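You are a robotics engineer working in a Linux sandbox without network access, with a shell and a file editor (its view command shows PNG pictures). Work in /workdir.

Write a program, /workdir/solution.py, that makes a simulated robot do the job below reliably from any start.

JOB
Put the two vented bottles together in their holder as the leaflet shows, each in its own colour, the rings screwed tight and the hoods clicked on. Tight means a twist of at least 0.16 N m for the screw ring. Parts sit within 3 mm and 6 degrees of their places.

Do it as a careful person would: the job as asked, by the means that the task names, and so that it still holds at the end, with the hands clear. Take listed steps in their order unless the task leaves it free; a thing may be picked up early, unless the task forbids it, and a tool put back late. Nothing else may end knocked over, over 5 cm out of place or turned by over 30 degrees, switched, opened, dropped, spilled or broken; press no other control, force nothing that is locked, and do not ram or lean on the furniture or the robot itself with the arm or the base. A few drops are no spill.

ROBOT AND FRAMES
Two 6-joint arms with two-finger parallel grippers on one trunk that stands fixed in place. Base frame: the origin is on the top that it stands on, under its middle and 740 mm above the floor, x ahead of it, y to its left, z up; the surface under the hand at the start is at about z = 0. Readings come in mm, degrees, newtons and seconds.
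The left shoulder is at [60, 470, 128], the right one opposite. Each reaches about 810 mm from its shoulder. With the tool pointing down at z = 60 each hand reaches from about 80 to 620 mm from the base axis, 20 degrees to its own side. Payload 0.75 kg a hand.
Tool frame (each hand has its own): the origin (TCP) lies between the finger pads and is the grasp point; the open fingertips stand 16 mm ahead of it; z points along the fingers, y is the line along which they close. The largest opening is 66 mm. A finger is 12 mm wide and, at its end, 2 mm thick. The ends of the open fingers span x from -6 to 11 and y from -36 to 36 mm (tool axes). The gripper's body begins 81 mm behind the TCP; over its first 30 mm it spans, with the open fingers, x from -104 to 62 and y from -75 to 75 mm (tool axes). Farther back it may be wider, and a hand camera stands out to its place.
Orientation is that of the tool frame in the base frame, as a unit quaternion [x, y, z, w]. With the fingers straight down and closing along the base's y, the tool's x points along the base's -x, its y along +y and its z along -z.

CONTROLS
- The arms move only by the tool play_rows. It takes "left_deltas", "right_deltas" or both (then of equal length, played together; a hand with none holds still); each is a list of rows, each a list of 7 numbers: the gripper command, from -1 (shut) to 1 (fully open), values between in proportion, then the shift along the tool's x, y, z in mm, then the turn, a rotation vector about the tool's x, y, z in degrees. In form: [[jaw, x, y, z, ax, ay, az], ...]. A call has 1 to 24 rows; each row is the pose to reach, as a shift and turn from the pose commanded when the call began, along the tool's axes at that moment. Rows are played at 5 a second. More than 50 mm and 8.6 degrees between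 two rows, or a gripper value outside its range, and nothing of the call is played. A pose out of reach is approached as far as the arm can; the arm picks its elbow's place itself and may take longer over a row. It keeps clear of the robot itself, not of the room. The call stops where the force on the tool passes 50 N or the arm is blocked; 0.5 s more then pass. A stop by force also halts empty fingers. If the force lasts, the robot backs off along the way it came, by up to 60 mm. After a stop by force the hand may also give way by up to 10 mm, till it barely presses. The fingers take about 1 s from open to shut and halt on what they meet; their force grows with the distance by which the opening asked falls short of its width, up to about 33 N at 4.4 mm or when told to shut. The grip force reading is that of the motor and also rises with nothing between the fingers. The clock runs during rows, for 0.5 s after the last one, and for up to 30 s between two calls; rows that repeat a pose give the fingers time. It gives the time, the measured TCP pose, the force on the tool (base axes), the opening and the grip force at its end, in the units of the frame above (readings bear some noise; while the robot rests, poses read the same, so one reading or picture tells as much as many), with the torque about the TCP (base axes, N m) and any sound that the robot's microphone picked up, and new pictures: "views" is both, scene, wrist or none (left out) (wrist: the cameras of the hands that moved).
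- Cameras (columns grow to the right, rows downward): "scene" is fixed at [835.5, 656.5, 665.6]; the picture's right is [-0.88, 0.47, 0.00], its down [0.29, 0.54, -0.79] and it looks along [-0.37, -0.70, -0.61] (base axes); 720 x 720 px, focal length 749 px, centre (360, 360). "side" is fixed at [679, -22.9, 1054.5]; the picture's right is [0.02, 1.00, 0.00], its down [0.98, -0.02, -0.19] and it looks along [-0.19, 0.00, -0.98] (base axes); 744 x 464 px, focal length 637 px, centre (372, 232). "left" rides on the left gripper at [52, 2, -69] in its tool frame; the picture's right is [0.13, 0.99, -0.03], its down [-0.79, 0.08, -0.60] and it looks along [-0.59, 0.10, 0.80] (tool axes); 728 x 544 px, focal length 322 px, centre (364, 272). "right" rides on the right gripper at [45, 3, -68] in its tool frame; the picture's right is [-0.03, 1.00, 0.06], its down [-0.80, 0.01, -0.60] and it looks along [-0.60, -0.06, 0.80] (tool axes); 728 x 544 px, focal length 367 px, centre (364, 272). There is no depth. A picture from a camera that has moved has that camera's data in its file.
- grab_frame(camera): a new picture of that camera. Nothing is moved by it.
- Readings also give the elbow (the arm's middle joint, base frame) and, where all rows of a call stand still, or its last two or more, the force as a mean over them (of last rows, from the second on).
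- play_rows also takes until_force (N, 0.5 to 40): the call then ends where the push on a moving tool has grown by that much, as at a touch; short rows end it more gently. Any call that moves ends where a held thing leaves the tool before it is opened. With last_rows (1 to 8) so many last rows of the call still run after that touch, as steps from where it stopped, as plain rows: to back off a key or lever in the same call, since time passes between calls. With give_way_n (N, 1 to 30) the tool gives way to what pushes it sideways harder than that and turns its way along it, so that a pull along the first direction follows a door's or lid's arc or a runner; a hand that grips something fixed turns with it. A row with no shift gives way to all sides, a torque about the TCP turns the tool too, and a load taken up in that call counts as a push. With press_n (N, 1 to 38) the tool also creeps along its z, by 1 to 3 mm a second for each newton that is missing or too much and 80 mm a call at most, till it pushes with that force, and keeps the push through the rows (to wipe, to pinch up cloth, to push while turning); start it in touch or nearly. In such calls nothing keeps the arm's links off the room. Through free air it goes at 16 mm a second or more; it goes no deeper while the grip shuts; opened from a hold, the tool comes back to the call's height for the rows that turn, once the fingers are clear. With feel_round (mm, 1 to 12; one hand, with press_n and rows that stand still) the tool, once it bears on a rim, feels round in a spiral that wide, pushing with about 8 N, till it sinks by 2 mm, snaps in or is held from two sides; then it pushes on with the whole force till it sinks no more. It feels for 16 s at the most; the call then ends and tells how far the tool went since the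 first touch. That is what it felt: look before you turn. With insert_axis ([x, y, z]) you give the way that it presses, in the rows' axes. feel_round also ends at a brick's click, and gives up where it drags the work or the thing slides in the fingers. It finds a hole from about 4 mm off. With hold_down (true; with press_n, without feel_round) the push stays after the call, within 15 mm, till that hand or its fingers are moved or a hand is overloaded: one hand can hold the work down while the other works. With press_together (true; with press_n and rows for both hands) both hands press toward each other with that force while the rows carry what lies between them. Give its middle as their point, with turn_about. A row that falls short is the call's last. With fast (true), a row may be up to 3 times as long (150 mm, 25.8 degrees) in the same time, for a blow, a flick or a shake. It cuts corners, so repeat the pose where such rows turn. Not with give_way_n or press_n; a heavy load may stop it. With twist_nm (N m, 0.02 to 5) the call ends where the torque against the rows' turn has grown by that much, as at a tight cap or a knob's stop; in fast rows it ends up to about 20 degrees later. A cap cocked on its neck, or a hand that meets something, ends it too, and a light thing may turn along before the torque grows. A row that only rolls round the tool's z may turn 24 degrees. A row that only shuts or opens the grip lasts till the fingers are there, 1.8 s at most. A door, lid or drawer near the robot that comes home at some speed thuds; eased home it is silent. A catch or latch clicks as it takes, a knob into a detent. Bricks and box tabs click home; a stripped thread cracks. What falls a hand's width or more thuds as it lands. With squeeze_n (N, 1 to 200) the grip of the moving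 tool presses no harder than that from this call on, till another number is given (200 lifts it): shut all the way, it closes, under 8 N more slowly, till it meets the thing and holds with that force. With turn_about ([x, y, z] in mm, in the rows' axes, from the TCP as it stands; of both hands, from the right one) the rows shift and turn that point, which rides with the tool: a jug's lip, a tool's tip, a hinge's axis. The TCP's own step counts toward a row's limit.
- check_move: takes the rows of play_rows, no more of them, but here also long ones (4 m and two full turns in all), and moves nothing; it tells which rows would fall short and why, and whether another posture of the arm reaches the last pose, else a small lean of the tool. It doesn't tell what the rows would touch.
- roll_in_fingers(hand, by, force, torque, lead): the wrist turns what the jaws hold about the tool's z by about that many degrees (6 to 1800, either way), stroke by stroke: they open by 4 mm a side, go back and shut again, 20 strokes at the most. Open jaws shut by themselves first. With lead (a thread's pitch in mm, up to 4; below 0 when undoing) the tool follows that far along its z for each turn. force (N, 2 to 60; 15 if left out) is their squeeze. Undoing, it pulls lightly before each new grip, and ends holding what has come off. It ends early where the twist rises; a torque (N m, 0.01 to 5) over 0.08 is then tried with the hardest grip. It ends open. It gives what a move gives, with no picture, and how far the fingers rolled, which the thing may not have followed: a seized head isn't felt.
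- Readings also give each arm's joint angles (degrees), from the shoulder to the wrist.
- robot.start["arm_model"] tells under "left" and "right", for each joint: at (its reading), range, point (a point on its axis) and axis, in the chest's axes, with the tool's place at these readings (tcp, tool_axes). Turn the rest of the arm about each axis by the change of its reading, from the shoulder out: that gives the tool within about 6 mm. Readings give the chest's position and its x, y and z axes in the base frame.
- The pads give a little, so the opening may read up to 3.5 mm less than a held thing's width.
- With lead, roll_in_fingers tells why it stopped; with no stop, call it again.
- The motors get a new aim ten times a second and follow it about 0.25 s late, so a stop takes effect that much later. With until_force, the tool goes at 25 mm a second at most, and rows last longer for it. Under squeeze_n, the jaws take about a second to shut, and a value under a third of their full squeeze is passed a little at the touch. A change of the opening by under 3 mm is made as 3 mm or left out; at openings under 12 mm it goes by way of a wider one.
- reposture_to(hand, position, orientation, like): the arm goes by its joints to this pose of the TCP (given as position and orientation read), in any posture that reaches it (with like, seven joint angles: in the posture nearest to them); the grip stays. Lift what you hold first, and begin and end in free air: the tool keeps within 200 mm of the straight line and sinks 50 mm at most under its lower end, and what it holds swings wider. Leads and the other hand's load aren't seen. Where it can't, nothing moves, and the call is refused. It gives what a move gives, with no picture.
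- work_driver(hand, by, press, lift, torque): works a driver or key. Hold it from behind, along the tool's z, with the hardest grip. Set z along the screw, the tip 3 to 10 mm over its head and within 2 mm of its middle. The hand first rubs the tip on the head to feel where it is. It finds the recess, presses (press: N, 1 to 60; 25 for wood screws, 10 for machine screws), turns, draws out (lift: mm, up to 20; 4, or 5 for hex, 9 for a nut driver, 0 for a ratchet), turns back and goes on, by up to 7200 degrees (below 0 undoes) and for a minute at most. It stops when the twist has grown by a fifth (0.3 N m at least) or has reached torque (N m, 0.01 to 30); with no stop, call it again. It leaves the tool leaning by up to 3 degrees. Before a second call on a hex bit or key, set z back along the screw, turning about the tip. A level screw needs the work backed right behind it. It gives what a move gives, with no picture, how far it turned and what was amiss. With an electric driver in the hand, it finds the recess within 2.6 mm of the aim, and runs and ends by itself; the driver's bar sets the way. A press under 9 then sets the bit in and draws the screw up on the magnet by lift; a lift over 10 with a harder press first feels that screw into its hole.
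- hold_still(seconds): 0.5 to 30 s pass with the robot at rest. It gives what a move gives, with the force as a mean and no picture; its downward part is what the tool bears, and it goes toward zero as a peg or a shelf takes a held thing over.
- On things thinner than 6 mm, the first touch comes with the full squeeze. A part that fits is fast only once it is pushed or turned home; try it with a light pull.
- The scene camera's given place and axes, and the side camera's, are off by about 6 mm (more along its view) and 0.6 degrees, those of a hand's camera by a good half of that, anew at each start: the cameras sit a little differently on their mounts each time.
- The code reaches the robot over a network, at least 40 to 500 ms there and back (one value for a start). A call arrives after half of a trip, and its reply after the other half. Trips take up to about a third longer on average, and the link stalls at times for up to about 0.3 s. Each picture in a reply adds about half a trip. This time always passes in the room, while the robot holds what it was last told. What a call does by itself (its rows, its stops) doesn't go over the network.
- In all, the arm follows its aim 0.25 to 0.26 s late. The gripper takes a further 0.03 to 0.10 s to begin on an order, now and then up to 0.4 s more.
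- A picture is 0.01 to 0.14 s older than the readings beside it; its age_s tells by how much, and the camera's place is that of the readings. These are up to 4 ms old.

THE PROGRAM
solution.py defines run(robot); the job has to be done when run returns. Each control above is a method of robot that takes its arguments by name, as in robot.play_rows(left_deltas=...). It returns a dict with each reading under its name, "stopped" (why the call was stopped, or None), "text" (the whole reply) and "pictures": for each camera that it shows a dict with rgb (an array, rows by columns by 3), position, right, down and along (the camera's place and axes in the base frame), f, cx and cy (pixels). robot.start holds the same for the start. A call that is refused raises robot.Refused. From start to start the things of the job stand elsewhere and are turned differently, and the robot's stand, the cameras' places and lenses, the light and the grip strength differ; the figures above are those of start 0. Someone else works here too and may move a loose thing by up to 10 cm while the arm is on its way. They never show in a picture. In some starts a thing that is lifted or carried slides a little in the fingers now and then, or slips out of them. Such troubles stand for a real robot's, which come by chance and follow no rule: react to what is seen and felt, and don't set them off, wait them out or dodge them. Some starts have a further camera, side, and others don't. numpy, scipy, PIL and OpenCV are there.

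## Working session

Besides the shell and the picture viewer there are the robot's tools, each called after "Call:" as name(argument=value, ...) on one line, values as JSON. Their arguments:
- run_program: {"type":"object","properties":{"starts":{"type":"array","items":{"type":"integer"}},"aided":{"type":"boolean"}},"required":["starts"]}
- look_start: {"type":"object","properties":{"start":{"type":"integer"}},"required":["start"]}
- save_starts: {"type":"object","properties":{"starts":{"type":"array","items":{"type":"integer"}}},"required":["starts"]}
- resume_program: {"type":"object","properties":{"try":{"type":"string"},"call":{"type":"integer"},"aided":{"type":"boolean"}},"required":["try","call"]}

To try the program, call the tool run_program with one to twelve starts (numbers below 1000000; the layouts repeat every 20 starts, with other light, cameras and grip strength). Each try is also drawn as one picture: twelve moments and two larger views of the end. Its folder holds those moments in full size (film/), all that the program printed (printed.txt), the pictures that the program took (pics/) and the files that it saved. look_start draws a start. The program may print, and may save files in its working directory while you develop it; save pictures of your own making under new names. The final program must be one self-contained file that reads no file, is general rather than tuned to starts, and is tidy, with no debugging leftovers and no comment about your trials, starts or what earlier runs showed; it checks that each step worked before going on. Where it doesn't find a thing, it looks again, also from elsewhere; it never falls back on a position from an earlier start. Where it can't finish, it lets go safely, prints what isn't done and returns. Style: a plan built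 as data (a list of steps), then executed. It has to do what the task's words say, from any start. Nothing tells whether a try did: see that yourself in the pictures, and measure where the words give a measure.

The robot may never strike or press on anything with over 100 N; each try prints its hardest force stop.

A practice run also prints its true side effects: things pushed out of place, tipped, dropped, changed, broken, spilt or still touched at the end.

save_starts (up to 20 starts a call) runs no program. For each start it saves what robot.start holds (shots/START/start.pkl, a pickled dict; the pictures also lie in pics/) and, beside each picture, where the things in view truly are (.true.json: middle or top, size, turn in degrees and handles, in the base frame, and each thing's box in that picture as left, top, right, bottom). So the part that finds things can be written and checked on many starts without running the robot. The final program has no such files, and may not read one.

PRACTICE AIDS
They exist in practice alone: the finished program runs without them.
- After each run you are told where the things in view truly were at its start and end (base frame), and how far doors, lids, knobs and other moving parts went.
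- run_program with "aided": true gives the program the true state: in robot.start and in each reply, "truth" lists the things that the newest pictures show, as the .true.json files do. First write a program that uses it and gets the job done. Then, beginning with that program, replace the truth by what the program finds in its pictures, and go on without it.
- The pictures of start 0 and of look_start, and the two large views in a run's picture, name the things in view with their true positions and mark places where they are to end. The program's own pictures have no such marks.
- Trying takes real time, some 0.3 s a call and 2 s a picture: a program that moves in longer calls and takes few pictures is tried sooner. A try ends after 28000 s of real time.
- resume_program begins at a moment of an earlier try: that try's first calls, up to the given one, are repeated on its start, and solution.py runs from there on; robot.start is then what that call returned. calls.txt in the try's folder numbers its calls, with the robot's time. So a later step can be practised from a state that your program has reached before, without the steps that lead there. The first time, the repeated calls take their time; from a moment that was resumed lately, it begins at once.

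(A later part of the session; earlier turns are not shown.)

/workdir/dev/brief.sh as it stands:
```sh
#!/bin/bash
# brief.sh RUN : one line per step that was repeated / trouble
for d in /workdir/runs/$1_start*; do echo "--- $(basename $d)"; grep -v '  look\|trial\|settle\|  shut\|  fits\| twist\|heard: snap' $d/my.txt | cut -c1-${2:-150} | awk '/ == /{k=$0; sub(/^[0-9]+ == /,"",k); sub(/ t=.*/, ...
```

Call:
run_program(starts=[90,91,92,93,94,95,96,97,98,99], aided=true)

```text
start 90: the program ran to its end; ended at 1053 s after 644 calls; force stops 0; side effects: none; picture: runs/031_start90/film.png
truly, at the start (base frame, mm): twin bottle holder middle [444.0, -7.0, 9.0], turned 93.0 degrees; vented bottle middle [385.0, 364.0, 46.0], turned -100.0 degrees; vent tube middle [490.0, -315.0, 39.0], turned 72.0 degrees; latex teat middle [473.0, -231.0, 17.0], turned -144.0 degrees; vented bottle middle [478.0, -381.0, 46.0], turned -124.0 degrees; vent tube middle [572.0, 323.0, 7.0], turned -178.0 degrees; latex teat middle [409.0, 194.0, 17.0], turned 93.0 degrees; screw ring middle [548.0, -225.0, 8.0], turned 140.0 degrees; bottle hood middle [465.0, 326.0, 17.0], turned -172.0 degrees; screw ring middle [486.0, 230.0, 8.0], turned 168.0 degrees; bottle hood middle [556.0, -317.0, 17.0], turned -152.0 degrees; leaflet middle [216.0, 17.0, 126.0], turned 100.0 degrees; bottle parts tray middle [449.0, 279.0, 18.0], turned 93.0 degrees
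truly, at the end (base frame, mm): twin bottle holder middle [439.0, -9.0, 9.0], turned 92.0 degrees; vented bottle middle [440.0, -66.0, 51.0], turned 146.0 degrees; vent tube middle [440.0, -66.0, 71.0], turned 124.0 degrees; latex teat middle [440.0, -66.0, 121.0], turned 90.0 degrees; vented bottle middle [436.0, 48.0, 51.0], turned 144.0 degrees; vent tube middle [436.0, 48.0, 71.0], turned -72.0 degrees; latex teat middle [436.0, 48.0, 121.0], turned -24.0 degrees; screw ring middle [440.0, -66.0, 101.0], turned -63.0 degrees; bottle hood middle [440.0, -66.0, 126.0], turned 95.0 degrees; screw ring middle [436.0, 48.0, 101.0], turned 74.0 degrees; bottle hood middle [436.0, 48.0, 126.0], turned -118.0 degrees; bottle parts tray middle [449.0, 279.0, 18.0], turned 93.0 degrees; bottle parts tray middle [526.0, -292.0, 18.0], turned 102.0 degrees; leaflet middle [216.0, 17.0, 126.0], turned 100.0 degrees

start 91: the program ran to its end; ended at 774 s after 468 calls; force stops 0; side effects: none; picture: runs/031_start91/film.png
truly, at the start (base frame, mm): twin bottle holder middle [411.0, 8.0, 15.0], turned 91.0 degrees; vented bottle middle [424.0, -376.0, 51.0], turned -77.0 degrees; vent tube middle [402.0, -308.0, 44.0], turned -35.0 degrees; latex teat middle [429.0, -238.0, 22.0], turned -125.0 degrees; vented bottle middle [401.0, 363.0, 51.0], turned -20.0 degrees; vent tube middle [463.0, 282.0, 16.0], turned -75.0 degrees; latex teat middle [385.0, 211.0, 22.0], turned 91.0 degrees; screw ring middle [504.0, -248.0, 13.0], turned -25.0 degrees; bottle hood middle [516.0, -328.0, 22.0], turned 111.0 degrees; screw ring middle [521.0, 276.0, 14.0], turned 1.0 degrees; bottle hood middle [564.0, 379.0, 19.0], turned -91.0 degrees; leaflet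 middle [189.0, -50.0, 132.0], turned 89.0 degrees; bottle parts tray middle [427.0, 293.0, 23.0], turned 91.0 degrees; bottle parts tray middle [465.0, -300.0, 23.0], turned 85.0 degrees
truly, at the end (base frame, mm): twin bottle holder middle [397.0, 2.0, 15.0], turned 90.0 degrees; vented bottle middle [397.0, -52.0, 56.0], turned 90.0 degrees; vent tube middle [397.0, -51.0, 75.0], turned -178.0 degrees; latex teat middle [397.0, -52.0, 125.0], turned 157.0 degrees; vented bottle middle [397.0, 59.0, 56.0], turned -50.0 degrees; vent tube middle [396.0, 59.0, 75.0], turned -28.0 degrees; latex teat middle [396.0, 59.0, 125.0], turned 84.0 degrees; screw ring middle [397.0, -52.0, 105.0], turned 160.0 degrees; bottle hood middle [516.0, -328.0, 22.0], turned 111.0 degrees; screw ring middle [508.0, 281.0, 14.0], turned 2.0 degrees; bottle hood middle [564.0, 379.0, 19.0], turned -91.0 degrees; bottle parts tray middle [412.0, 296.0, 23.0], turned 92.0 degrees; bottle parts tray middle [465.0, -300.0, 23.0], turned 85.0 degrees; leaflet middle [189.0, -50.0, 132.0], turned 89.0 degrees

start 92: the program ran to its end; ended at 947 s after 577 calls; force stops 0; side effects: none; picture: runs/031_start92/film.png
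truly, at the start (base frame, mm): twin bottle holder middle [491.0, -38.0, 12.0], turned -73.0 degrees; vented bottle middle [504.0, -393.0, 48.0], turned 70.0 degrees; vent tube middle [475.0, -307.0, 41.0], turned -159.0 degrees; latex teat middle [485.0, -234.0, 20.0], turned 86.0 degrees; vented bottle middle [382.0, 321.0, 48.0], turned -47.0 degrees; vent tube middle [603.0, 247.0, 10.0], turned -37.0 degrees; latex teat middle [403.0, 169.0, 20.0], turned 94.0 degrees; screw ring middle [570.0, -266.0, 11.0], turned -48.0 degrees; bottle hood middle [432.0, 280.0, 20.0], turned -141.0 degrees; screw ring middle [501.0, 168.0, 11.0], turned 174.0 degrees; bottle hood middle [581.0, -340.0, 20.0], turned -41.0 degrees; leaflet middle [230.0, 23.0, 130.0], turned 97.0 degrees; bottle parts tray middle [439.0, 252.0, 20.0], turned 94.0 degrees; bottle parts tray middle [523.0, -324.0, 20.0], turned 98.0 degrees
truly, at the end (base frame, mm): twin bottle holder middle [486.0, -34.0, 12.0], turned -72.0 degrees; vented bottle middle [502.0, -86.0, 52.0], turned -117.0 degrees; vent tube middle [502.0, -86.0, 72.0], turned 1.0 degrees; latex teat middle [501.0, -85.0, 121.0], turned -142.0 degrees; vented bottle middle [468.0, 19.0, 52.0], turned 63.0 degrees; vent tube middle [468.0, 19.0, 72.0], turned 65.0 degrees; latex teat middle [469.0, 19.0, 121.0], turned -141.0 degrees; screw ring middle [502.0, -86.0, 101.0], turned -170.0 degrees; bottle hood middle [502.0, -86.0, 125.0], turned -122.0 degrees; screw ring middle [468.0, 19.0, 101.0], turned 48.0 degrees; bottle hood middle [468.0, 19.0, 125.0], turned -10.0 degrees; bottle parts tray middle [439.0, 253.0, 20.0], turned 94.0 degrees; bottle parts tray middle [521.0, -324.0, 20.0], turned 98.0 degrees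; leaflet middle [230.0, 23.0, 130.0], turned 97.0 degrees

start 93: the program ran to its end; ended at 1000 s after 634 calls; force stops 0; side effects: none; picture: runs/031_start93/film.png
truly, at the start (base frame, mm): twin bottle holder middle [453.0, -45.0, 10.0], turned 86.0 degrees; vented bottle middle [518.0, 271.0, 47.0], turned -48.0 degrees; vent tube middle [391.0, -328.0, 41.0], turned -20.0 degrees; latex teat middle [412.0, -242.0, 18.0], turned 86.0 degrees; vented bottle middle [386.0, -394.0, 47.0], turned -6.0 degrees; vent tube middle [575.0, 360.0, 14.0], turned 49.0 degrees; latex teat middle [502.0, 161.0, 18.0], turned 115.0 degrees; screw ring middle [496.0, -260.0, 8.0], turned 116.0 degrees; bottle hood middle [471.0, -387.0, 18.0], turned 77.0 degrees; screw ring middle [607.0, 154.0, 8.0], turned 43.0 degrees; bottle hood middle [599.0, 280.0, 18.0], turned -116.0 degrees; leaflet middle [231.0, -44.0, 126.0], turned 85.0 degrees; bottle parts tray middle [451.0, -331.0, 18.0], turned 86.0 degrees
truly, at the end (base frame, mm): twin bottle holder middle [447.0, -43.0, 10.0], turned 86.0 degrees; vented bottle middle [442.0, -102.0, 52.0], turned 6.0 degrees; vent tube middle [443.0, -102.0, 73.0], turned 116.0 degrees; latex teat middle [443.0, -101.0, 125.0], turned -135.0 degrees; vented bottle middle [450.0, 15.0, 52.0], turned 92.0 degrees; vent tube middle [450.0, 15.0, 73.0], turned 70.0 degrees; latex teat middle [450.0, 16.0, 125.0], turned -155.0 degrees; screw ring middle [442.0, -102.0, 104.0], turned 37.0 degrees; bottle hood middle [442.0, -102.0, 130.0], turned 130.0 degrees; screw ring middle [450.0, 15.0, 104.0], turned -165.0 degrees; bottle hood middle [450.0, 15.0, 130.0], turned -149.0 degrees; bottle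 parts tray middle [451.0, -331.0, 18.0], turned 86.0 degrees; bottle parts tray middle [548.0, 230.0, 18.0], turned 91.0 degrees; leaflet middle [231.0, -44.0, 126.0], turned 85.0 degrees

start 94: the program ran to its end; ended at 980 s after 520 calls; force stops 0; side effects: none; picture: runs/031_start94/film.png
truly, at the start (base frame, mm): twin bottle holder middle [502.0, 1.0, 12.0], turned -100.0 degrees; vented bottle middle [430.0, -424.0, 50.0], turned 88.0 degrees; vent tube middle [459.0, -345.0, 43.0], turned 178.0 degrees; latex teat middle [465.0, -267.0, 20.0], turned -52.0 degrees; vented bottle middle [482.0, 308.0, 50.0], turned 45.0 degrees; vent tube middle [578.0, 378.0, 14.0], turned -91.0 degrees; latex teat middle [465.0, 182.0, 20.0], turned 86.0 degrees; screw ring middle [555.0, 211.0, 11.0], turned -154.0 degrees; bottle hood middle [546.0, -373.0, 20.0], turned 163.0 degrees; screw ring middle [535.0, -282.0, 11.0], turned 10.0 degrees; bottle hood middle [657.0, 309.0, 16.0], turned 67.0 degrees; leaflet middle [264.0, 6.0, 129.0], turned 81.0 degrees; bottle parts tray middle [506.0, -339.0, 21.0], turned 80.0 degrees; bottle parts tray middle [515.0, 265.0, 21.0], turned 86.0 degrees
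truly, at the end (base frame, mm): twin bottle holder middle [424.0, 11.0, 12.0], turned -96.0 degrees; vented bottle middle [417.0, -48.0, 55.0], turned 8.0 degrees; vent tube middle [417.0, -48.0, 76.0], turned 83.0 degrees; latex teat middle [417.0, -47.0, 128.0], turned -131.0 degrees; vented bottle middle [377.0, 45.0, 41.0], turned 59.0 degrees; vent tube middle [376.0, 25.0, 36.0], turned 6.0 degrees; latex teat middle [374.0, -26.0, 28.0], turned -1.0 degrees; screw ring middle [417.0, -48.0, 107.0], turned -7.0 degrees; bottle hood middle [551.0, -372.0, 20.0], turned 162.0 degrees; screw ring middle [375.0, -6.0, 32.0], turned 3.0 degrees; bottle hood middle [657.0, 309.0, 16.0], turned 67.0 degrees; bottle parts tray middle [512.0, -337.0, 21.0], turned 80.0 degrees; bottle parts tray middle [515.0, 265.0, 21.0], turned 86.0 degrees; leaflet middle [264.0, 6.0, 129.0], turned 81.0 degrees

start 95: the program ran to its end; ended at 1122 s after 638 calls; force stops 0; side effects: none; picture: runs/031_start95/film.png
truly, at the start (base frame, mm): twin bottle holder middle [480.0, -60.0, 11.0], turned 107.0 degrees; vented bottle middle [393.0, 319.0, 46.0], turned -73.0 degrees; vent tube middle [432.0, -376.0, 40.0], turned 103.0 degrees; latex teat middle [433.0, -301.0, 18.0], turned -87.0 degrees; vented bottle middle [475.0, -460.0, 46.0], turned -46.0 degrees; vent tube middle [572.0, 279.0, 8.0], turned 162.0 degrees; latex teat middle [414.0, 173.0, 18.0], turned -23.0 degrees; screw ring middle [524.0, -334.0, 10.0], turned 18.0 degrees; bottle hood middle [552.0, -415.0, 18.0], turned 1.0 degrees; screw ring middle [495.0, 188.0, 10.0], turned -123.0 degrees; bottle hood middle [474.0, 312.0, 18.0], turned -93.0 degrees; bottle parts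 tray middle [491.0, -370.0, 19.0], turned 102.0 degrees; leaflet middle [211.0, -63.0, 129.0], turned 99.0 degrees; bottle parts tray middle [446.0, 242.0, 19.0], turned 88.0 degrees
truly, at the end (base frame, mm): twin bottle holder middle [475.0, -59.0, 11.0], turned 107.0 degrees; vented bottle middle [491.0, -111.0, 50.0], turned -22.0 degrees; vent tube middle [491.0, -112.0, 69.0], turned -134.0 degrees; latex teat middle [491.0, -111.0, 117.0], turned 32.0 degrees; vented bottle middle [458.0, -8.0, 50.0], turned 46.0 degrees; vent tube middle [458.0, -8.0, 69.0], turned -45.0 degrees; latex teat middle [458.0, -8.0, 117.0], turned -82.0 degrees; screw ring middle [491.0, -111.0, 98.0], turned -124.0 degrees; bottle hood middle [491.0, -111.0, 122.0], turned 127.0 degrees; screw ring middle [458.0, -8.0, 98.0], turned 90.0 degrees; bottle hood middle [458.0, -8.0, 122.0], turned -124.0 degrees; bottle parts tray middle [490.0, -370.0, 19.0], turned 102.0 degrees; bottle parts tray middle [446.0, 242.0, 19.0], turned 88.0 degrees; leaflet middle [211.0, -63.0, 129.0], turned 99.0 degrees

start 96: the program ran to its end; ended at 942 s after 599 calls; force stops 0; side effects: none; picture: runs/031_start96/film.png
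truly, at the start (base frame, mm): twin bottle holder middle [443.0, -13.0, 10.0], turned 95.0 degrees; vented bottle middle [369.0, 354.0, 46.0], turned 124.0 degrees; vent tube middle [427.0, -299.0, 40.0], turned -54.0 degrees; latex teat middle [437.0, -217.0, 18.0], turned 95.0 degrees; vented bottle middle [459.0, -387.0, 46.0], turned 97.0 degrees; vent tube middle [395.0, 245.0, 40.0], turned 62.0 degrees; latex teat middle [401.0, 187.0, 18.0], turned 95.0 degrees; screw ring middle [462.0, 219.0, 9.0], turned 20.0 degrees; bottle hood middle [526.0, -360.0, 18.0], turned -153.0 degrees; screw ring middle [521.0, -215.0, 9.0], turned -157.0 degrees; bottle hood middle [485.0, 327.0, 18.0], turned 71.0 degrees; leaflet middle [214.0, 10.0, 127.0], turned 104.0 degrees; bottle parts tray middle [488.0, -295.0, 18.0], turned 95.0 degrees; bottle parts tray middle [437.0, 273.0, 18.0], turned 95.0 degrees
truly, at the end (base frame, mm): twin bottle holder middle [434.0, -7.0, 10.0], turned 96.0 degrees; vented bottle middle [440.0, -62.0, 51.0], turned 25.0 degrees; vent tube middle [440.0, -62.0, 71.0], turned -159.0 degrees; latex teat middle [440.0, -62.0, 121.0], turned -22.0 degrees; vented bottle middle [427.0, 49.0, 51.0], turned -10.0 degrees; vent tube middle [427.0, 49.0, 71.0], turned -85.0 degrees; latex teat middle [427.0, 50.0, 121.0], turned -97.0 degrees; screw ring middle [440.0, -62.0, 101.0], turned 162.0 degrees; bottle hood middle [440.0, -62.0, 126.0], turned -134.0 degrees; screw ring middle [427.0, 49.0, 101.0], turned 130.0 degrees; bottle hood middle [427.0, 49.0, 126.0], turned 28.0 degrees; bottle parts tray middle [437.0, 273.0, 18.0], turned 95.0 degrees; bottle parts tray middle [488.0, -295.0, 18.0], turned 95.0 degrees; leaflet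 middle [214.0, 10.0, 127.0], turned 104.0 degrees

start 97: the program ran to its end; ended at 1018 s after 603 calls; force stops 0; side effects: none; picture: runs/031_start97/film.png
truly, at the start (base frame, mm): twin bottle holder middle [429.0, 56.0, 8.0], turned 96.0 degrees; vented bottle middle [372.0, 423.0, 43.0], turned 116.0 degrees; vent tube middle [492.0, -205.0, 37.0], turned -147.0 degrees; latex teat middle [466.0, -151.0, 16.0], turned -1.0 degrees; vented bottle middle [452.0, -302.0, 43.0], turned 172.0 degrees; vent tube middle [395.0, 314.0, 37.0], turned 4.0 degrees; latex teat middle [395.0, 262.0, 16.0], turned 101.0 degrees; screw ring middle [487.0, 277.0, 7.0], turned -105.0 degrees; bottle hood middle [531.0, -282.0, 16.0], turned 100.0 degrees; screw ring middle [553.0, -203.0, 7.0], turned -12.0 degrees; bottle hood middle [495.0, 365.0, 16.0], turned 97.0 degrees; leaflet middle [211.0, 88.0, 126.0], turned 90.0 degrees; bottle parts tray middle [439.0, 335.0, 16.0], turned 98.0 degrees
truly, at the end (base frame, mm): twin bottle holder middle [418.0, 52.0, 8.0], turned 95.0 degrees; vented bottle middle [423.0, -3.0, 48.0], turned -32.0 degrees; vent tube middle [422.0, -3.0, 67.0], turned 56.0 degrees; latex teat middle [423.0, -3.0, 116.0], turned -176.0 degrees; vented bottle middle [414.0, 107.0, 48.0], turned 84.0 degrees; vent tube middle [414.0, 106.0, 67.0], turned 130.0 degrees; latex teat middle [414.0, 107.0, 116.0], turned -61.0 degrees; screw ring middle [423.0, -3.0, 97.0], turned -8.0 degrees; bottle hood middle [423.0, -3.0, 121.0], turned 131.0 degrees; screw ring middle [414.0, 107.0, 97.0], turned -162.0 degrees; bottle hood middle [414.0, 107.0, 121.0], turned 57.0 degrees; bottle parts tray middle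 [438.0, 336.0, 16.0], turned 98.0 degrees; bottle parts tray middle [514.0, -225.0, 16.0], turned 90.0 degrees; leaflet middle [211.0, 88.0, 126.0], turned 90.0 degrees

start 98: the program ran to its end; ended at 986 s after 606 calls; force stops 0; side effects: none; picture: runs/031_start98/film.png
truly, at the start (base frame, mm): twin bottle holder middle [424.0, 52.0, 15.0], turned 93.0 degrees; vented bottle middle [436.0, -382.0, 53.0], turned 71.0 degrees; vent tube middle [449.0, -273.0, 46.0], turned 100.0 degrees; latex teat middle [433.0, -179.0, 23.0], turned -146.0 degrees; vented bottle middle [357.0, 415.0, 53.0], turned 76.0 degrees; vent tube middle [544.0, 393.0, 18.0], turned 116.0 degrees; latex teat middle [385.0, 234.0, 23.0], turned 93.0 degrees; screw ring middle [485.0, 277.0, 13.0], turned -1.0 degrees; bottle hood middle [434.0, 432.0, 23.0], turned -1.0 degrees; screw ring middle [512.0, -218.0, 13.0], turned -160.0 degrees; bottle hood middle [532.0, -318.0, 23.0], turned -102.0 degrees; leaflet middle [194.0, 55.0, 131.0], turned 98.0 degrees; bottle parts tray middle [426.0, 324.0, 23.0], turned 93.0 degrees; bottle parts tray middle [481.0, -284.0, 23.0], turned 90.0 degrees
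truly, at the end (base frame, mm): twin bottle holder middle [417.0, 47.0, 15.0], turned 91.0 degrees; vented bottle middle [418.0, -13.0, 58.0], turned -5.0 degrees; vent tube middle [418.0, -12.0, 79.0], turned 10.0 degrees; latex teat middle [418.0, -13.0, 132.0], turned 121.0 degrees; vented bottle middle [415.0, 107.0, 58.0], turned -52.0 degrees; vent tube middle [415.0, 107.0, 79.0], turned -97.0 degrees; latex teat middle [415.0, 107.0, 132.0], turned -13.0 degrees; screw ring middle [418.0, -13.0, 111.0], turned -106.0 degrees; bottle hood middle [418.0, -13.0, 138.0], turned 7.0 degrees; screw ring middle [415.0, 107.0, 111.0], turned 21.0 degrees; bottle hood middle [415.0, 107.0, 138.0], turned -99.0 degrees; bottle parts tray middle [426.0, 325.0, 23.0], turned 93.0 degrees; bottle parts tray middle [481.0, -284.0, 23.0], turned 90.0 degrees; leaflet middle [194.0, 55.0, 131.0], turned 98.0 degrees

start 99: the program ran to its end; ended at 1011 s after 302 calls; force stops 0; side effects: none; picture: runs/031_start99/film.png
truly, at the start (base frame, mm): twin bottle holder middle [437.0, -59.0, 9.0], turned 91.0 degrees; vented bottle middle [375.0, 298.0, 47.0], turned -152.0 degrees; vent tube middle [407.0, -383.0, 40.0], turned -115.0 degrees; latex teat middle [412.0, -290.0, 17.0], turned -3.0 degrees; vented bottle middle [414.0, -472.0, 47.0], turned -52.0 degrees; vent tube middle [548.0, 293.0, 12.0], turned 64.0 degrees; latex teat middle [386.0, 134.0, 17.0], turned 91.0 degrees; screw ring middle [506.0, -284.0, 7.0], turned 90.0 degrees; bottle hood middle [528.0, -388.0, 17.0], turned 114.0 degrees; screw ring middle [446.0, 208.0, 7.0], turned 96.0 degrees; bottle hood middle [487.0, 268.0, 17.0], turned -109.0 degrees;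 leaflet middle [192.0, -106.0, 125.0], turned 88.0 degrees; bottle parts tray middle [429.0, 221.0, 18.0], turned 91.0 degrees; bottle parts tray middle [468.0, -369.0, 18.0], turned 97.0 degrees
truly, at the end (base frame, mm): twin bottle holder middle [437.0, -59.0, 9.0], turned 91.0 degrees; vented bottle middle [375.0, 298.0, 47.0], turned -152.0 degrees; vent tube middle [407.0, -383.0, 40.0], turned -115.0 degrees; latex teat middle [412.0, -290.0, 17.0], turned -3.0 degrees; vented bottle middle [414.0, -472.0, 47.0], turned -52.0 degrees; vent tube middle [548.0, 293.0, 12.0], turned 64.0 degrees; latex teat middle [386.0, 134.0, 17.0], turned 91.0 degrees; screw ring middle [506.0, -284.0, 7.0], turned 90.0 degrees; bottle hood middle [528.0, -388.0, 17.0], turned 114.0 degrees; screw ring middle [446.0, 208.0, 7.0], turned 96.0 degrees; bottle hood middle [487.0, 268.0, 17.0], turned -109.0 degrees; bottle parts tray middle [468.0, -369.0, 18.0], turned 97.0 degrees; leaflet middle [192.0, -106.0, 125.0], turned 88.0 degrees; bottle parts tray middle [429.0, 221.0, 18.0], turned 91.0 degrees
```

```bash
cd /workdir && dev/brief.sh 031 170 | grep -v "heard: snap"
```

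```text
--- 031_start90
150    # play_rows ['heard: thud, thud', 'stopped in row 17 (right hand): the held thing left the tool; the commanded pose is now the measured one'] stopped in row 17 (ri
150 Trouble: the right arm stopped: stopped in row 17 (right hand): the held thing left the tool; the commanded pose is now the measured one
153 == fit the right vent t=328 wall=810
644 Both bottles are put together in the holder.
644 END t=1045 wall=1953 cpu=193 mem=411
--- 031_start91
198 Trouble: the latex teat has moved
200 == fit the right teat t=396 wall=934
385 Trouble: the orange ring is stuck fast on the tray's rim
386 == fit the left ring t=649 wall=1328
395 Trouble: the orange ring is stuck fast on the tray's rim
396 == fit the left ring t=665 wall=1346
407 Trouble: the orange ring is stuck fast on the tray's rim
408 == fit the left ring t=683 wall=1368
418 Trouble: the orange ring is stuck fast on the tray's rim
419 == fit the left ring t=700 wall=1388
429 Trouble: the orange ring is stuck fast on the tray's rim
430 == fit the left ring t=717 wall=1408
440 Trouble: the orange ring is stuck fast on the tray's rim
441 == fit the left ring t=734 wall=1430
455 Trouble: the orange ring is stuck fast on the tray's rim
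456 == fit the left ring t=755 wall=1452
466 Trouble: the orange ring is stuck fast on the tray's rim
468 Not done: fit the left ring; screw the left ring tight; fit the right hood; click the right hood on; fit the left hood; click the left hood on; check the bottles with
468 END t=774 wall=1477 cpu=179 mem=412
--- 031_start92
577 Both bottles are put together in the holder.
577 END t=938 wall=1948 cpu=221 mem=413
--- 031_start93
69 == bring the holder within reach t=200 wall=611
86 Trouble: the teal bottle has moved
87 == fit the right bottle t=241 wall=666
634 Both bottles are put together in the holder.
634 END t=993 wall=1922 cpu=197 mem=412
--- 031_start94
72 == bring the holder within reach t=217 wall=645
519 Trouble: the orange bottle does not sit in its place
519 Trouble: no posture to take the orange bottle
519 == fit the left bottle t=945 wall=1812
519 Trouble: no posture to take the orange bottle
519 == fit the left bottle t=945 wall=1818
519 Trouble: no posture to take the orange bottle
519 == fit the left bottle t=945 wall=1827
519 Trouble: no posture to take the orange bottle
519 == fit the left bottle t=945 wall=1834
519 Trouble: no posture to take the orange bottle
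519 == fit the left bottle t=945 wall=1841
519 Trouble: no posture to take the orange bottle
519 == fit the left bottle t=945 wall=1847
519 Trouble: no posture to take the orange bottle
520 Not done: fit the left bottle; fit the right hood; click the right hood on; fit the left hood; click the left hood on; slide the holder back; check the bottles with t
520 END t=980 wall=1879 cpu=233 mem=412
--- 031_start95
342 Trouble: the teal ring has moved
344 == screw the right ring tight t=680 wall=1285
638 Both bottles are put together in the holder.
638 END t=1110 wall=2027 cpu=198 mem=412
--- 031_start96
599 Both bottles are put together in the holder.
599 END t=933 wall=1689 cpu=159 mem=412
--- 031_start97
603 Both bottles are put together in the holder.
603 END t=1008 wall=1798 cpu=151 mem=410
--- 031_start98
606 Both bottles are put together in the holder.
606 END t=978 wall=1909 cpu=189 mem=414
--- 031_start99
151 Trouble: the tray is not to be found
151 == find the parts and read the leaflet t=501 wall=1070
302 Traceback (most recent call last):
  File "solution.py", line 2064, in logged
    try: act()
         ~~~^^
  File "solution.py", line 1520, in survey
    self.find(thing)
    ~~~~~~~~~^^^^^^^
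  File "solution.py", line 1541, in find
    raise Trouble(f"the {thing} is not to be found")
<run_path>.Trouble: the tray is not to be found

During handling of the above exception, another exception occurred:

Traceback (most recent call last):
  File "solution.py", line 2051, in run
    try: experiment(SPY)
         ~~~~~~~~~~^^^^^
  File "solution.py", line 2070, in experiment
    execute(robot,job,steps)
    ~~~~~~~^^^^^^^^^^^^^^^^^
  File "solution.py", line 1944, in execute
    if not attempt(robot, step.act):
           ~~~~~~~^^^^^^^^^^^^^^^^^
  File "solution.py", line 1933, in attempt
    act()
    ~~~^^
  File "solution.py", line 2067, in logged
    if sum(LOST)>1: raise SystemError(str(t))
                    ^^^^^^^^^^^^^^^^^^^^^^^^^
SystemError: the tray is not to be found

302 END t=1010 wall=1807 cpu=618 mem=398
```

```bash
cd /workdir && ls runs | tail -25 && wc -l src/* && cat runs/031_start99/my.txt | cut -c1-220 | head -60
```

```text
027_start68
027_start70
027_start79
028_start80
028_start81
028_start82
028_start83
028_start84
028_start85
028_start86
028_start87
028_start88
028_start89
029_start31
030_start31
031_start90
031_start91
031_start92
031_start93
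031_start94
031_start95
031_start96
031_start97
031_start98
031_start99
  120 src/00_head.py
   59 src/10_kin.py
  108 src/20_shapes.py
  144 src/30_belief.py
  239 src/40_arm.py
  255 src/50_view.py
  349 src/60_world.py
  128 src/70_planner.py
  491 src/80_job.py
   62 src/90_plan.py
 1955 total
0 == find the parts and read the leaflet t=0 wall=0
34     trial tray 0.85 [421.0 230.0  -0.0] t2 1
34     trial tray 0.85 [421.0 230.0  -0.0] t2 1
34     trial holder 0.94 [232.0  -4.0  -2.0] t0 1
34     trial tray 0.65 [ 438.0 -304.0  -13.0] t2 1
34     trial tray 0.61 [ 438.0 -306.0  -10.0] t1 1
34     trial tray 0.35 [ 435.0 -233.0   -9.0] t1 1
34     trial tray 0.44 [168.0 -98.0  -8.0] t0 1
34     trial tray 0.57 [ 424.0 -304.0  -19.0] t1 1
34     trial tray 0.44 [ 430.0 -304.0  -20.0] t2 1
34     trial tray 0.41 [ 449.0 -261.0  -11.0] t1 1
34     trial tray 0.37 [ 448.0 -262.0  -10.0] t1 1
34     trial tray 0.55 [ 465.0 -297.0   -8.0] t1 1
34     trial tray 0.45 [ 439.0 -294.0  -16.0] t2 1
34     trial tray 0.45 [153.0 -85.0 -15.0] t2 1
34     trial tray 0.62 [ 437.0 -300.0  -11.0] t1 1
34     trial tray 0.55 [ 442.0 -300.0  -13.0] t2 1
34     trial tray 0.48 [174.0 -80.0  -4.0] t1 1
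34     trial tray 0.61 [ 443.0 -302.0  -18.0] t1 1
34     trial tray 0.49 [ 440.0 -300.0  -18.0] t1 1
34   look r tra 4.4/0.29 [-11.4,68.6,-1.9 t0/0] hol 6.7/0.40 [-201.8,33.6,-1.4 t0/0] tra 5.8/0.89 [0.6,-24.3,-2.0 t0/0]
34     trial holder 0.43 [235.0 -26.0  -9.0] t0 16
34     trial holder 0.43 [235.0 -26.0  -9.0] t0 16
34     trial leaflet 0.56 [ 182.0 -125.0   -6.0] t0 16
34     trial leaflet 0.52 [ 182.0 -126.0   -8.0] t0 16
34     trial leaflet 0.55 [ 182.0 -125.0   -6.0] t0 16
34     trial leaflet 0.37 [188.0 -18.0  -9.0] t0 16
34     trial tray 0.40 [182.0 -56.0  -9.0] t0 16
34     trial tray 0.89 [430.0 196.0  -9.0] t0 16
37   look l tra 0.7/0.90 [0.2,-24.9,-2.1 t0/0]
40   look l tra 0.8/0.92 [0.1,-25.0,-1.9 t0/0] lea 0.2/0.98 [-10.7,-20.0,-1.9 t0/0]
43   look l tra 0.8/0.81 [-0.1,-24.7,-2.1 t0/0]
43     trial blue vent 0.53 [ 394.0 -315.0   -7.0] t5 19
43     trial latex teat 0.72 [384.0 108.0  -3.0] t1 19
43     trial latex teat 0.39 [484.0 238.0  -2.0] t2 19
43     trial orange hood 0.89 [488.0 239.0  -3.0] t3 19
43     trial orange ring 0.82 [446.0 180.0  -4.0] t1 19
43     trial orange ring 0.41 [491.0 240.0  -5.0] t5 19
43     trial teal bottle 0.93 [377.0 273.0  -5.0] t0 19
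43     trial teal hood 0.49 [ 513.0 -322.0   -6.0] t6 19
43     trial blue vent 0.88 [512.0 285.0   8.0] t88 19
43     trial blue vent 0.53 [ 394.0 -313.0   -5.0] t6 19
43     trial teal hood 0.49 [ 513.0 -322.0   -5.0] t5 19
43     trial teal hood 0.42 [ 501.0 -319.0   23.0] t129 19
43   look l tra 7.7/0.89 [-3.9,-19.1,2.1 t0/0] hoo 10.8/0.87 [-2.3,-21.8,2.4 t0/0] rin 11.6/0.89 [-4.9,-20.4,1.8 t0/0] tea 12.0/0.80 [-7.7,-17.7,2.8 t0/0] ven 6.5/0.88 [-0.9,-23.7,0.6 t88/87] bot 5.6/0.93 [-1.2,-18.0,1.7
46   look r lea 0.3/0.12 [-16.6,-11.7,2.2 t0/0]
49   look r
52   look r lea 0.1/0.00 [-16.6,-11.7,2.2 t0/0]
56   look r lea 0.2/0.02 [-16.6,-11.7,2.2 t0/0]
59   look r
62   look r
66   look r lea 0.3/0.58 [-19.0,-12.5,2.4 t0/0]
69   look r lea 0.2/0.21 [-19.0,-12.3,2.5 t0/0]
72   look r lea 0.3/0.00 [-19.0,-12.3,2.5 t0/0]
75   look r
78   look r
81   look r
85   look r lea 0.4/0.01 []
88   look r
91   look r
```

```bash
cd /workdir && cat src/60_world.py
```

```text
# ---------------------------------------------------------------- finding and following things

COLOURS = ("teal", "orange")
HELD = (1.5, 0.5, 1.5, 0.7, 1, 0.7)  # the spread of a part's pose between the pads
WIDE, NARROW = (20, 14, 9, 6, 4, 3), (5, 4, 3, 3)  # how many pixels off each round of a fit looks for edges


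class World:
    """The arms and the things, as far as the pictures have told about them."""

    SCALE_SPREAD = (0.04,)

    def __init__(self, robot):
        self.belief = Belief()
        self.left, self.right = self.arms = [Arm(robot, side, self.belief) for side in ("left", "right")]
        self.table, self.scale_block = Table(self.belief), self.belief.add(self.SCALE_SPREAD)
        self.holder, self.leaflet = Thing(self, HOLDER, "pale"), Thing(self, LEAFLET, "pale")
        self.trays = [Thing(self, TRAY, "pale") for _ in COLOURS]
        self.parts = [Thing(self, shape, tint or colour) for colour in COLOURS for shape, tint
                      in ((BOTTLE, None), (VENT, "blue"), (TEAT, "latex"), (RING, None), (HOOD, None))]
        self.things = [*self.trays, self.holder, self.leaflet, *self.parts]
        self.random = np.random.default_rng(0)

    @property
    def scale(self):
        return 0.98 + self.belief.value[self.scale_block[0]]

    @property
    def in_sight(self):
        return [thing for thing in self.things if thing.known and not thing.covered]

    def other(self, arm):
        return self.right if arm.side == "left" else self.left

    def arm_near(self, point):
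        return self.left if point[1] > 0 else self.right

    def floor(self, points):
        """The height above the table of what lies under points: a tray, its rim or the holder's plate."""
        heights = np.zeros(len(points))
        for thing in (*self.trays, self.holder):
            if thing.parent:
                local = apply(inv(thing.pose), points)[:, :2] / self.scale
                radius = norm(np.maximum(abs(local) - thing.shape.pieces[0].stretch, 0), axis=1)
                heights += (np.where(radius < 3, PLATE, 0) if thing is self.holder
                            else np.select([radius < 10, radius < 15], [TRAY_FLOOR, TRAY_RIM]))
        return heights * self.scale

    def astride(self, part):
        """The direction into the tray on whose rim a part is wedged upright; zero if it isn't."""
        foot = part.points(part.pose)[:len(CIRCLE)]
        inside, outside = (foot[np.isclose(self.floor(foot), height * self.scale)] for height in (TRAY_FLOOR, 0))
        if min(len(inside), len(outside)) < 4 or foot[:, 2].mean() > self.table.height + TRAY_RIM - 3:
            return np.zeros(3)
        return unit((inside.mean(0) - outside.mean(0)) * (1, 1, 0))

    def lay(self, thing, at):
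        """Notes that a thing rests on the table near a pose: upright, if it is on level ground."""
        middle = shift(thing.shape.middle * thing.scale)
        level = levelled(at @ middle) @ inv(middle)
        floor = self.floor(thing.points(level)[:len(CIRCLE)]) * thing.shape.round
        level[2, 3] = self.table.height + floor[0]
        if not thing.shape.round:
            thing.attach(self.table, level, (30, 30, 0.1, 0.03, 0.03, 10))
        elif tilt(at) < 12 and np.ptp(floor) < 0.5 and abs(level[2, 3] - at[2, 3]) < 7:
            thing.attach(self.table, level, (30, 30, 0.5, 0.3, 0.3, 0.3))
        else:
            thing.attach(self.table, at, (30, 30, 5, 8, 8, 8))

    def lose(self, thing, at):
        """Notes that a thing has to be looked for, first of all near a pose."""
        self.lay(thing, at)
        thing.seen = False

    def fit(self, views, things, reaches, fingers=False):
        """Moves the unknowns until the outlines of things lie on the edges in the views.

        A hand's view of its own load counts only where that load is fitted by itself.
        """
        for reach in reaches:
            rows, evidence = [np.zeros((0, len(self.belief.value) + 1))], dict.fromkeys(things, Evidence())
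            for view in views:
                view.aim()
                poses = {thing: thing.pose for thing in self.in_sight}
                silhouettes = [s for thing, at in poses.items() for s in view.silhouettes(thing, at)]
                free, camera = view.free(), view.arm.camera_twists()
                if fingers:
                    rows.append(self.equations(view, view.fingertips(), view.arm.twists() - camera, reach)[0])
                for thing in things:
                    for outline, count in view.outlines(thing, poses[thing], silhouettes).values():
                        outline = outline.only(view.shows(view.project(outline.points)[0], free))
                        if len(outline.points) < 8:
                            continue
                        origin = poses[thing][:3, 3] if thing.shape.scales else None
                        equations, support = self.equations(view, outline, thing.twists() - camera, reach, origin)
                        if thing is not view.arm.held or len(things) == 1:
                            rows.append(equations)
                        if norm(outline.points - view.camera[:3, 3], axis=1).mean() < SIGHT:
                            shown = len(outline.points) / count
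                            evidence[thing] += (Evidence(shown, shown * support) if outline.tint == thing.tint
                                                else Evidence(clear=shown * support))
            rows = np.concatenate(rows)
            information = rows[:, :-1].T @ rows[:, :-1]
            self.belief.improve(information, rows[:, :-1].T @ rows[:, -1])
        for view in views:
            view.aim()
        return information, evidence

    def equations(self, view, outline, twists, reach, origin=None):
        """Weighted rows (slopes, then miss) for an outline, and the share of it that has an edge."""
        wrenches = view.wrenches(outline)
        doubt = np.sqrt(((wrenches @ (twists @ self.belief.covariance @ twists.T)) * wrenches).sum(1).max())
        reach = int(min(reach, 4 + 3 * doubt))
        miss, quality = view.measure(outline, reach)
        noise = np.hypot(max(0.7, reach / 4), 0.4 * norm(wrenches[:, :3], axis=1))
        support = np.mean(quality * ramp(abs(miss) / noise, 2.2, 1.2))
        weight = quality / (1 + (miss / noise / 1.5) ** 2) ** 2 * ramp(support, 0.1, 0.4)
        weight *= {"clear": 0.15, "pale": 0.5}.get(outline.tint, 1.0)
        slopes = wrenches @ twists
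        if origin is not None:
            slopes[:, self.scale_block[0]] = (wrenches[:, :3] * (outline.points - origin)).sum(1) / self.scale
        return np.c_[slopes, miss] * (np.sqrt(weight) / noise)[:, None], support

    def sight_in(self, views):
        """Tries out places of one hand's camera until the fingers are where its views show them."""
        shifts, merit = grid(*[np.arange(-12, 13)] * 3), 0
        for view in views:
            outline = view.fingertips()
            pixels, _ = view.project(outline.points - (shifts @ view.arm.pose[:3, :3].T)[:, None])
            inside, outside = (view.tinted(pixels + off * outline.normals, "dark") for off in (-4, 4))
            merit += (inside - outside).sum(1)
        self.belief.value[views[0].arm.block[12:15]] += shifts[np.argmax(merit)]
        self.belief.accept(self.fit(views, [], NARROW, fingers=True)[0])

    def register(self, views):
        """Tries out values of the unknowns until the known things are roughly where the views show them."""
        self.belief.value, lines = self.belief.mean.copy(), []
        for view in views:
            view.aim()
            silhouettes = [s for thing in self.in_sight for s in view.silhouettes(thing, thing.pose)]
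            free, camera = view.free(), view.arm.camera_twists()
            lines += [(view, free, outline.only(slice(None, None, 3)), thing.twists() - camera)
                      for thing in self.in_sight for outline, _ in view.outlines(thing, thing.pose, silhouettes).values()
                      if outline.tint == thing.tint and len(outline.points) > 8]
        best = np.zeros(len(self.belief.value))
        for spread in (1.3, 0.7, 0.35, 0.15) if lines else ():
            trials = self.random.multivariate_normal(best, self.belief.covariance * spread ** 2, 1500, check_valid="ignore")
            merit = 0
            for view, free, outline, twists in lines:
                moves = trials @ twists.T
                found, shown = view.match(outline, apply(pose(rot(np.degrees(moves[:, 3:])), moves[:, :3]), outline.points), 6, free)
                merit += (found - 0.2 * shown) * len(outline.points)
            best = trials[np.argsort(-merit)[:3]].mean(0)
        self.belief.value += best

    def balance(self, views):
        """Learns each camera's white from the holder and the leaflet."""
        whites = {arm.side: [np.ones((1, 3))] for arm in self.arms}
        for view in views:
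            white = [s for thing in (self.holder, self.leaflet) if thing.seen for s in view.silhouettes(thing, thing.pose)]
            usable = ~view.free(white) & view.free() & (view.tints["pale"] > 128) & (view.raw.max(2) < 250)
            whites[view.arm.side].append(view.raw[usable] + 1.0)
        for arm in self.arms:
            arm.white[:] = np.median(unit(np.concatenate(whites[arm.side])), 0) * 3 ** 0.5
        for view in views:
            view.develop()

    def match(self, sights, thing, at, offsets, slack, doubt):
        """How well a thing's outline fits some (view, free pixels) at each offset from a pose."""
        tally = np.zeros((2, len(offsets)))
        for view, free in sights:
            outline, count = view.outlines(thing, at, view.silhouettes(thing, at)).get(thing.tint, (None, 0))
            if count > 8:
                outline = outline.only(slice(None, None, max(1, count // 40)))
                tally += view.match(outline, outline.points + offsets[:, None], slack, free)
        return tally[0] / (tally[1] + doubt)

    def resting(self, views, thing, rests):
        """For each patch of the table and each attitude, how well a thing fits there at best, and where."""
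        shape = thing.shape
        slack, step = (2, 3.0) if shape.round else (6, 8.0)
        offsets = grid(*[np.arange(-10, 10) * step] * 2, [0])
        cells = grid(np.arange(90, 800, 20 * step), np.arange(-800, 801, 20 * step), [self.table.height])
        cells[:, 2] += self.floor(cells).clip(0, TRAY_FLOOR) * shape.round
        sights = [(view, view.free([s for other in self.in_sight for s in view.silhouettes(other, other.pose)
                                    if not s.backdrop or other is self.leaflet or not shape.round])) for view in views]
        worth = [view.busy(cells + shape.middle, shape.extent + 14 * step, thing.tint, slack, free)
                 for view, free in sights]
        for (cell, *worthy), attitude in itertools.product(zip(cells, *worth), shape.attitudes(rests, thing.scale)):
            if any(worthy):
                at = shift(cell) @ attitude
                merit = self.match(itertools.compress(sights, worthy), thing, at, offsets, slack, len(views) ** 0.5 / 4)
                yield merit.max(), shift(offsets[merit.argmax()]) @ at

    def leaning(self, views, thing):
        """For each lean, how well a part fits at best near where it last was, and where."""
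        offsets = grid(np.arange(-18, 19, 3), np.arange(-18, 19, 3), np.arange(-6, 19, 3))
        sights, middle = [(view, view.free()) for view in views], shift(thing.shape.middle * thing.scale)
        for lean in grid([0], [0], [0], *[np.arange(-42, 43, 14)] * 2, [0]):
            at = nudged(thing.pose @ middle, lean) @ inv(middle)
            merit = self.match(sights, thing, at, offsets, 2, len(views) ** 0.5 / 4)
            yield merit.max(), shift(offsets[merit.argmax()]) @ at

    def candidates(self, views, thing, toppled):
        """A few distinct poses at which a thing's outline fits the views best."""
        found, kept = list(self.resting(views, thing, thing.shape.rests if toppled else (0,))), []
        if toppled and thing.parent and thing.shape.round:
            found += self.leaning(views, thing)
        for merit, at in sorted(found, key=lambda entry: -entry[0]):
            if merit < 0.15 or len(kept) == 4:
                break
            if all(norm(thing.points(at) - thing.points(rival), axis=1).mean() > 15 for rival in kept):
                kept.append(at)
        return kept + [thing.pose] if thing.parent else kept

    def trial(self, views, thing, at):
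        """Fits a thing near a pose. Tells how well, and where from the first camera, but notes nothing."""
        saved, state, shape = copy.deepcopy(vars(self.belief)), dict(vars(thing)), thing.shape
        lean = 0.1 if not shape.round else 3 if tilt(at) < 1 else 8
        thing.attach(self.table, at, (15, 15, 3 if shape.round else 0.1, lean, lean, 10))
        evidence = self.fit(views, [thing], NARROW if shape.round else WIDE[1:])[1][thing]
        filling = np.concatenate([[1], *(view.filling(thing) for view in views)]).mean()
        merit = evidence.support * ramp(evidence.shown / len(views) ** 0.5, 0.2, 0.55) * ramp(filling, 0.2, 0.7)
        if shape is BOTTLE:  # its band alone looks the same either way up
            merit *= 0.7 + 0.3 * ramp(evidence.clear / (evidence.shown + 0.01), 0.1, 0.4)
        seen_as = inv(views[0].arm.camera) @ thing.pose
        vars(self.belief).update(saved)
        vars(thing).update(state)
        for view in views:
            view.aim()
        return merit, seen_as

    def search(self, views, things, least, toppled=False):
        """Looks for those of these things that are lost; also for toppled ones, if asked."""
        finds, kinds = [], {(thing.tint, thing.shape.name): thing for thing in things if not thing.seen}
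        for kind, thing in sorted(kinds.items()):
            finds += [(*self.trial(views, thing, at), kind) for at in self.candidates(views, thing, toppled)]
        for merit, seen_as, kind in sorted(finds, key=lambda entry: -entry[0]):
            at = views[0].camera @ seen_as
            lost = [thing for thing in things
                    if not thing.seen and (thing.tint, thing.shape.name) == kind and self.possible(thing, at)]
            if merit > least and lost:
                self.lay(lost[0], at)
                self.belief.accept(self.fit(views, lost[:1], NARROW if lost[0].shape.round else WIDE)[0])

    def possible(self, thing, at):
        """Whether a pose is not taken by something else; a tray also has to stand before its arm."""
        middle = apply(at, thing.shape.middle * thing.scale)
        if thing in self.trays and norm(middle[:2] - (480, 310 * self.arms[self.trays.index(thing)].sign)) > 210:
            return False
        return all(norm((other.middle - middle)[:2]) > (25 if thing.shape.round else 120) for other in self.in_sight
                   if other.shape.round == thing.shape.round and (other.parent is self.table or other.shape is thing.shape))

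    def follow_load(self, arm, views):
        """Notes how a held part has slid or tipped between the pads, which squash it a little.

        The other hand's view is trusted only as to the tipping.
        """
        part, tool, merit = arm.held, arm.pose, 0
        slides = grid(np.arange(-12, 13), [0], np.arange(-12, 13)) @ tool[:3, :3].T
        turns = grid(np.arange(-32, 33, 4), np.arange(-16, 17, 4)) @ [Y, np.cross(Y, part.local[:3, 2])]
        turned = pose(rot(turns), PINCH) @ shift(-PINCH) @ part.local
        squashed = np.diag([1, 0.92 if part.shape is TEAT else 0.97, 1, 1]) @ turned
        for view, free in ((view, view.free()) for view in views):
            fits = np.array([self.match([(view, free)], part, at, slides, 4, 0.1) for at in tool @ squashed])
            merit = merit + (fits if view.arm.held else fits.max(1, keepdims=True))
        doubt = np.add.outer(0.07 * np.sqrt(norm(turns, axis=1)), 0.035 * np.sqrt(norm(slides, axis=1)))
        turn, slide = np.unravel_index(np.argmax(merit - doubt * len(views) ** 0.5), doubt.shape)
        if doubt[turn, slide]:
            part.attach(arm, shift(slides[slide]) @ tool @ turned[turn], HELD)

    def look(self, *arms):
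        """Takes a picture with each arm, and brings the model up to date. Returns the views."""
        views = [View(arm, self.other(arm)) for arm in arms]
        for arm in arms:
            if arm.held:
                self.follow_load(arm, views)
        self.update(views, WIDE)
        return views

    def update(self, views, reaches, fingers=False):
        """Fits the known things to views. Loose ones that should show there but do not are lost."""
        information, evidence = self.fit(views, self.in_sight, reaches, fingers)
        if reaches is WIDE and sum(evidence.values(), Evidence()).support < 0.5:
            self.register(views)
            information, evidence = self.fit(views, self.in_sight, reaches)
        self.belief.accept(information)
        for thing in self.things:
            thing.evidence = evidence.get(thing, Evidence())
            if thing.evidence.lacking and thing.parent is self.table:
                thing.seen = False

    def calibrate(self, views):
        """Learns the arms' errors from how the trays and the holder show in the first views."""
        for arm in self.arms:
            self.sight_in([view for view in views if view.arm.side == arm.side])
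        waiting = list(views)
        for least, view in itertools.product((0.72, 0.58), views):
            if view in waiting:
                self.register([view])
                information, evidence = self.fit([view], self.in_sight, WIDE)
                evidence = sum(evidence.values(), Evidence())
                if evidence.shown > 0.5 and evidence.support > 0.55:
                    self.belief.accept(information)
                    waiting.remove(view)
                else:
                    self.belief.value = self.belief.mean.copy()
            view.aim()
            self.search([view], [self.trays[view.arm.side == "right"]], least)
            self.search([view], [self.holder], 0.88)
        self.adjust(views)
        for thing in self.in_sight:
            thing.seen = thing.evidence.support > 0.55
        self.search(views, [self.holder], 0.7)
        self.balance(views)
        self.search(views, [*self.trays, self.leaflet], 0.4)
        self.balance(views)

    def adjust(self, views):
        """Fits everything anew to all these views together."""
        for view in views:
            self.belief.forget(view.arm.wobble, Arm.WOBBLE)
        for arm in self.arms:
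            self.belief.forget(arm.block, Arm.SPREAD)
        self.belief.forget(self.table.block, Table.SPREAD)
        self.belief.forget(self.scale_block, self.SCALE_SPREAD)
        for thing in self.in_sight:
            self.lay(thing, thing.pose)
        self.update(views, (8, *NARROW), fingers=True)

    def discover(self, views):
        """Finds the parts in the first views."""
        self.search(views, self.parts, 0.62)
        self.search(views, self.parts, 0.55, toppled=True)
        self.adjust(views)

    def read_leaflet(self, views):
        """The colours of the left and the right bottle in the leaflet's picture from above, if it shows."""
        panel = grid(np.arange(108, 208), np.arange(-150, -50), [0])
        points = apply(self.leaflet.pose @ LEAFLET_FACE, panel)
        votes = np.zeros((len(COLOURS), len(panel)))
        for view in views:
            pixels, depth = view.project(points)
            shown = view.shows(pixels, view.free()) & (depth > 50)
            votes += [(view.tinted(pixels, colour) > 0.6) * shown for colour in COLOURS]
        if votes.sum(1).min() > 50:
            return [COLOURS[i] for i in np.argsort(-votes @ points[:, 1] / votes.sum(1))]
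```

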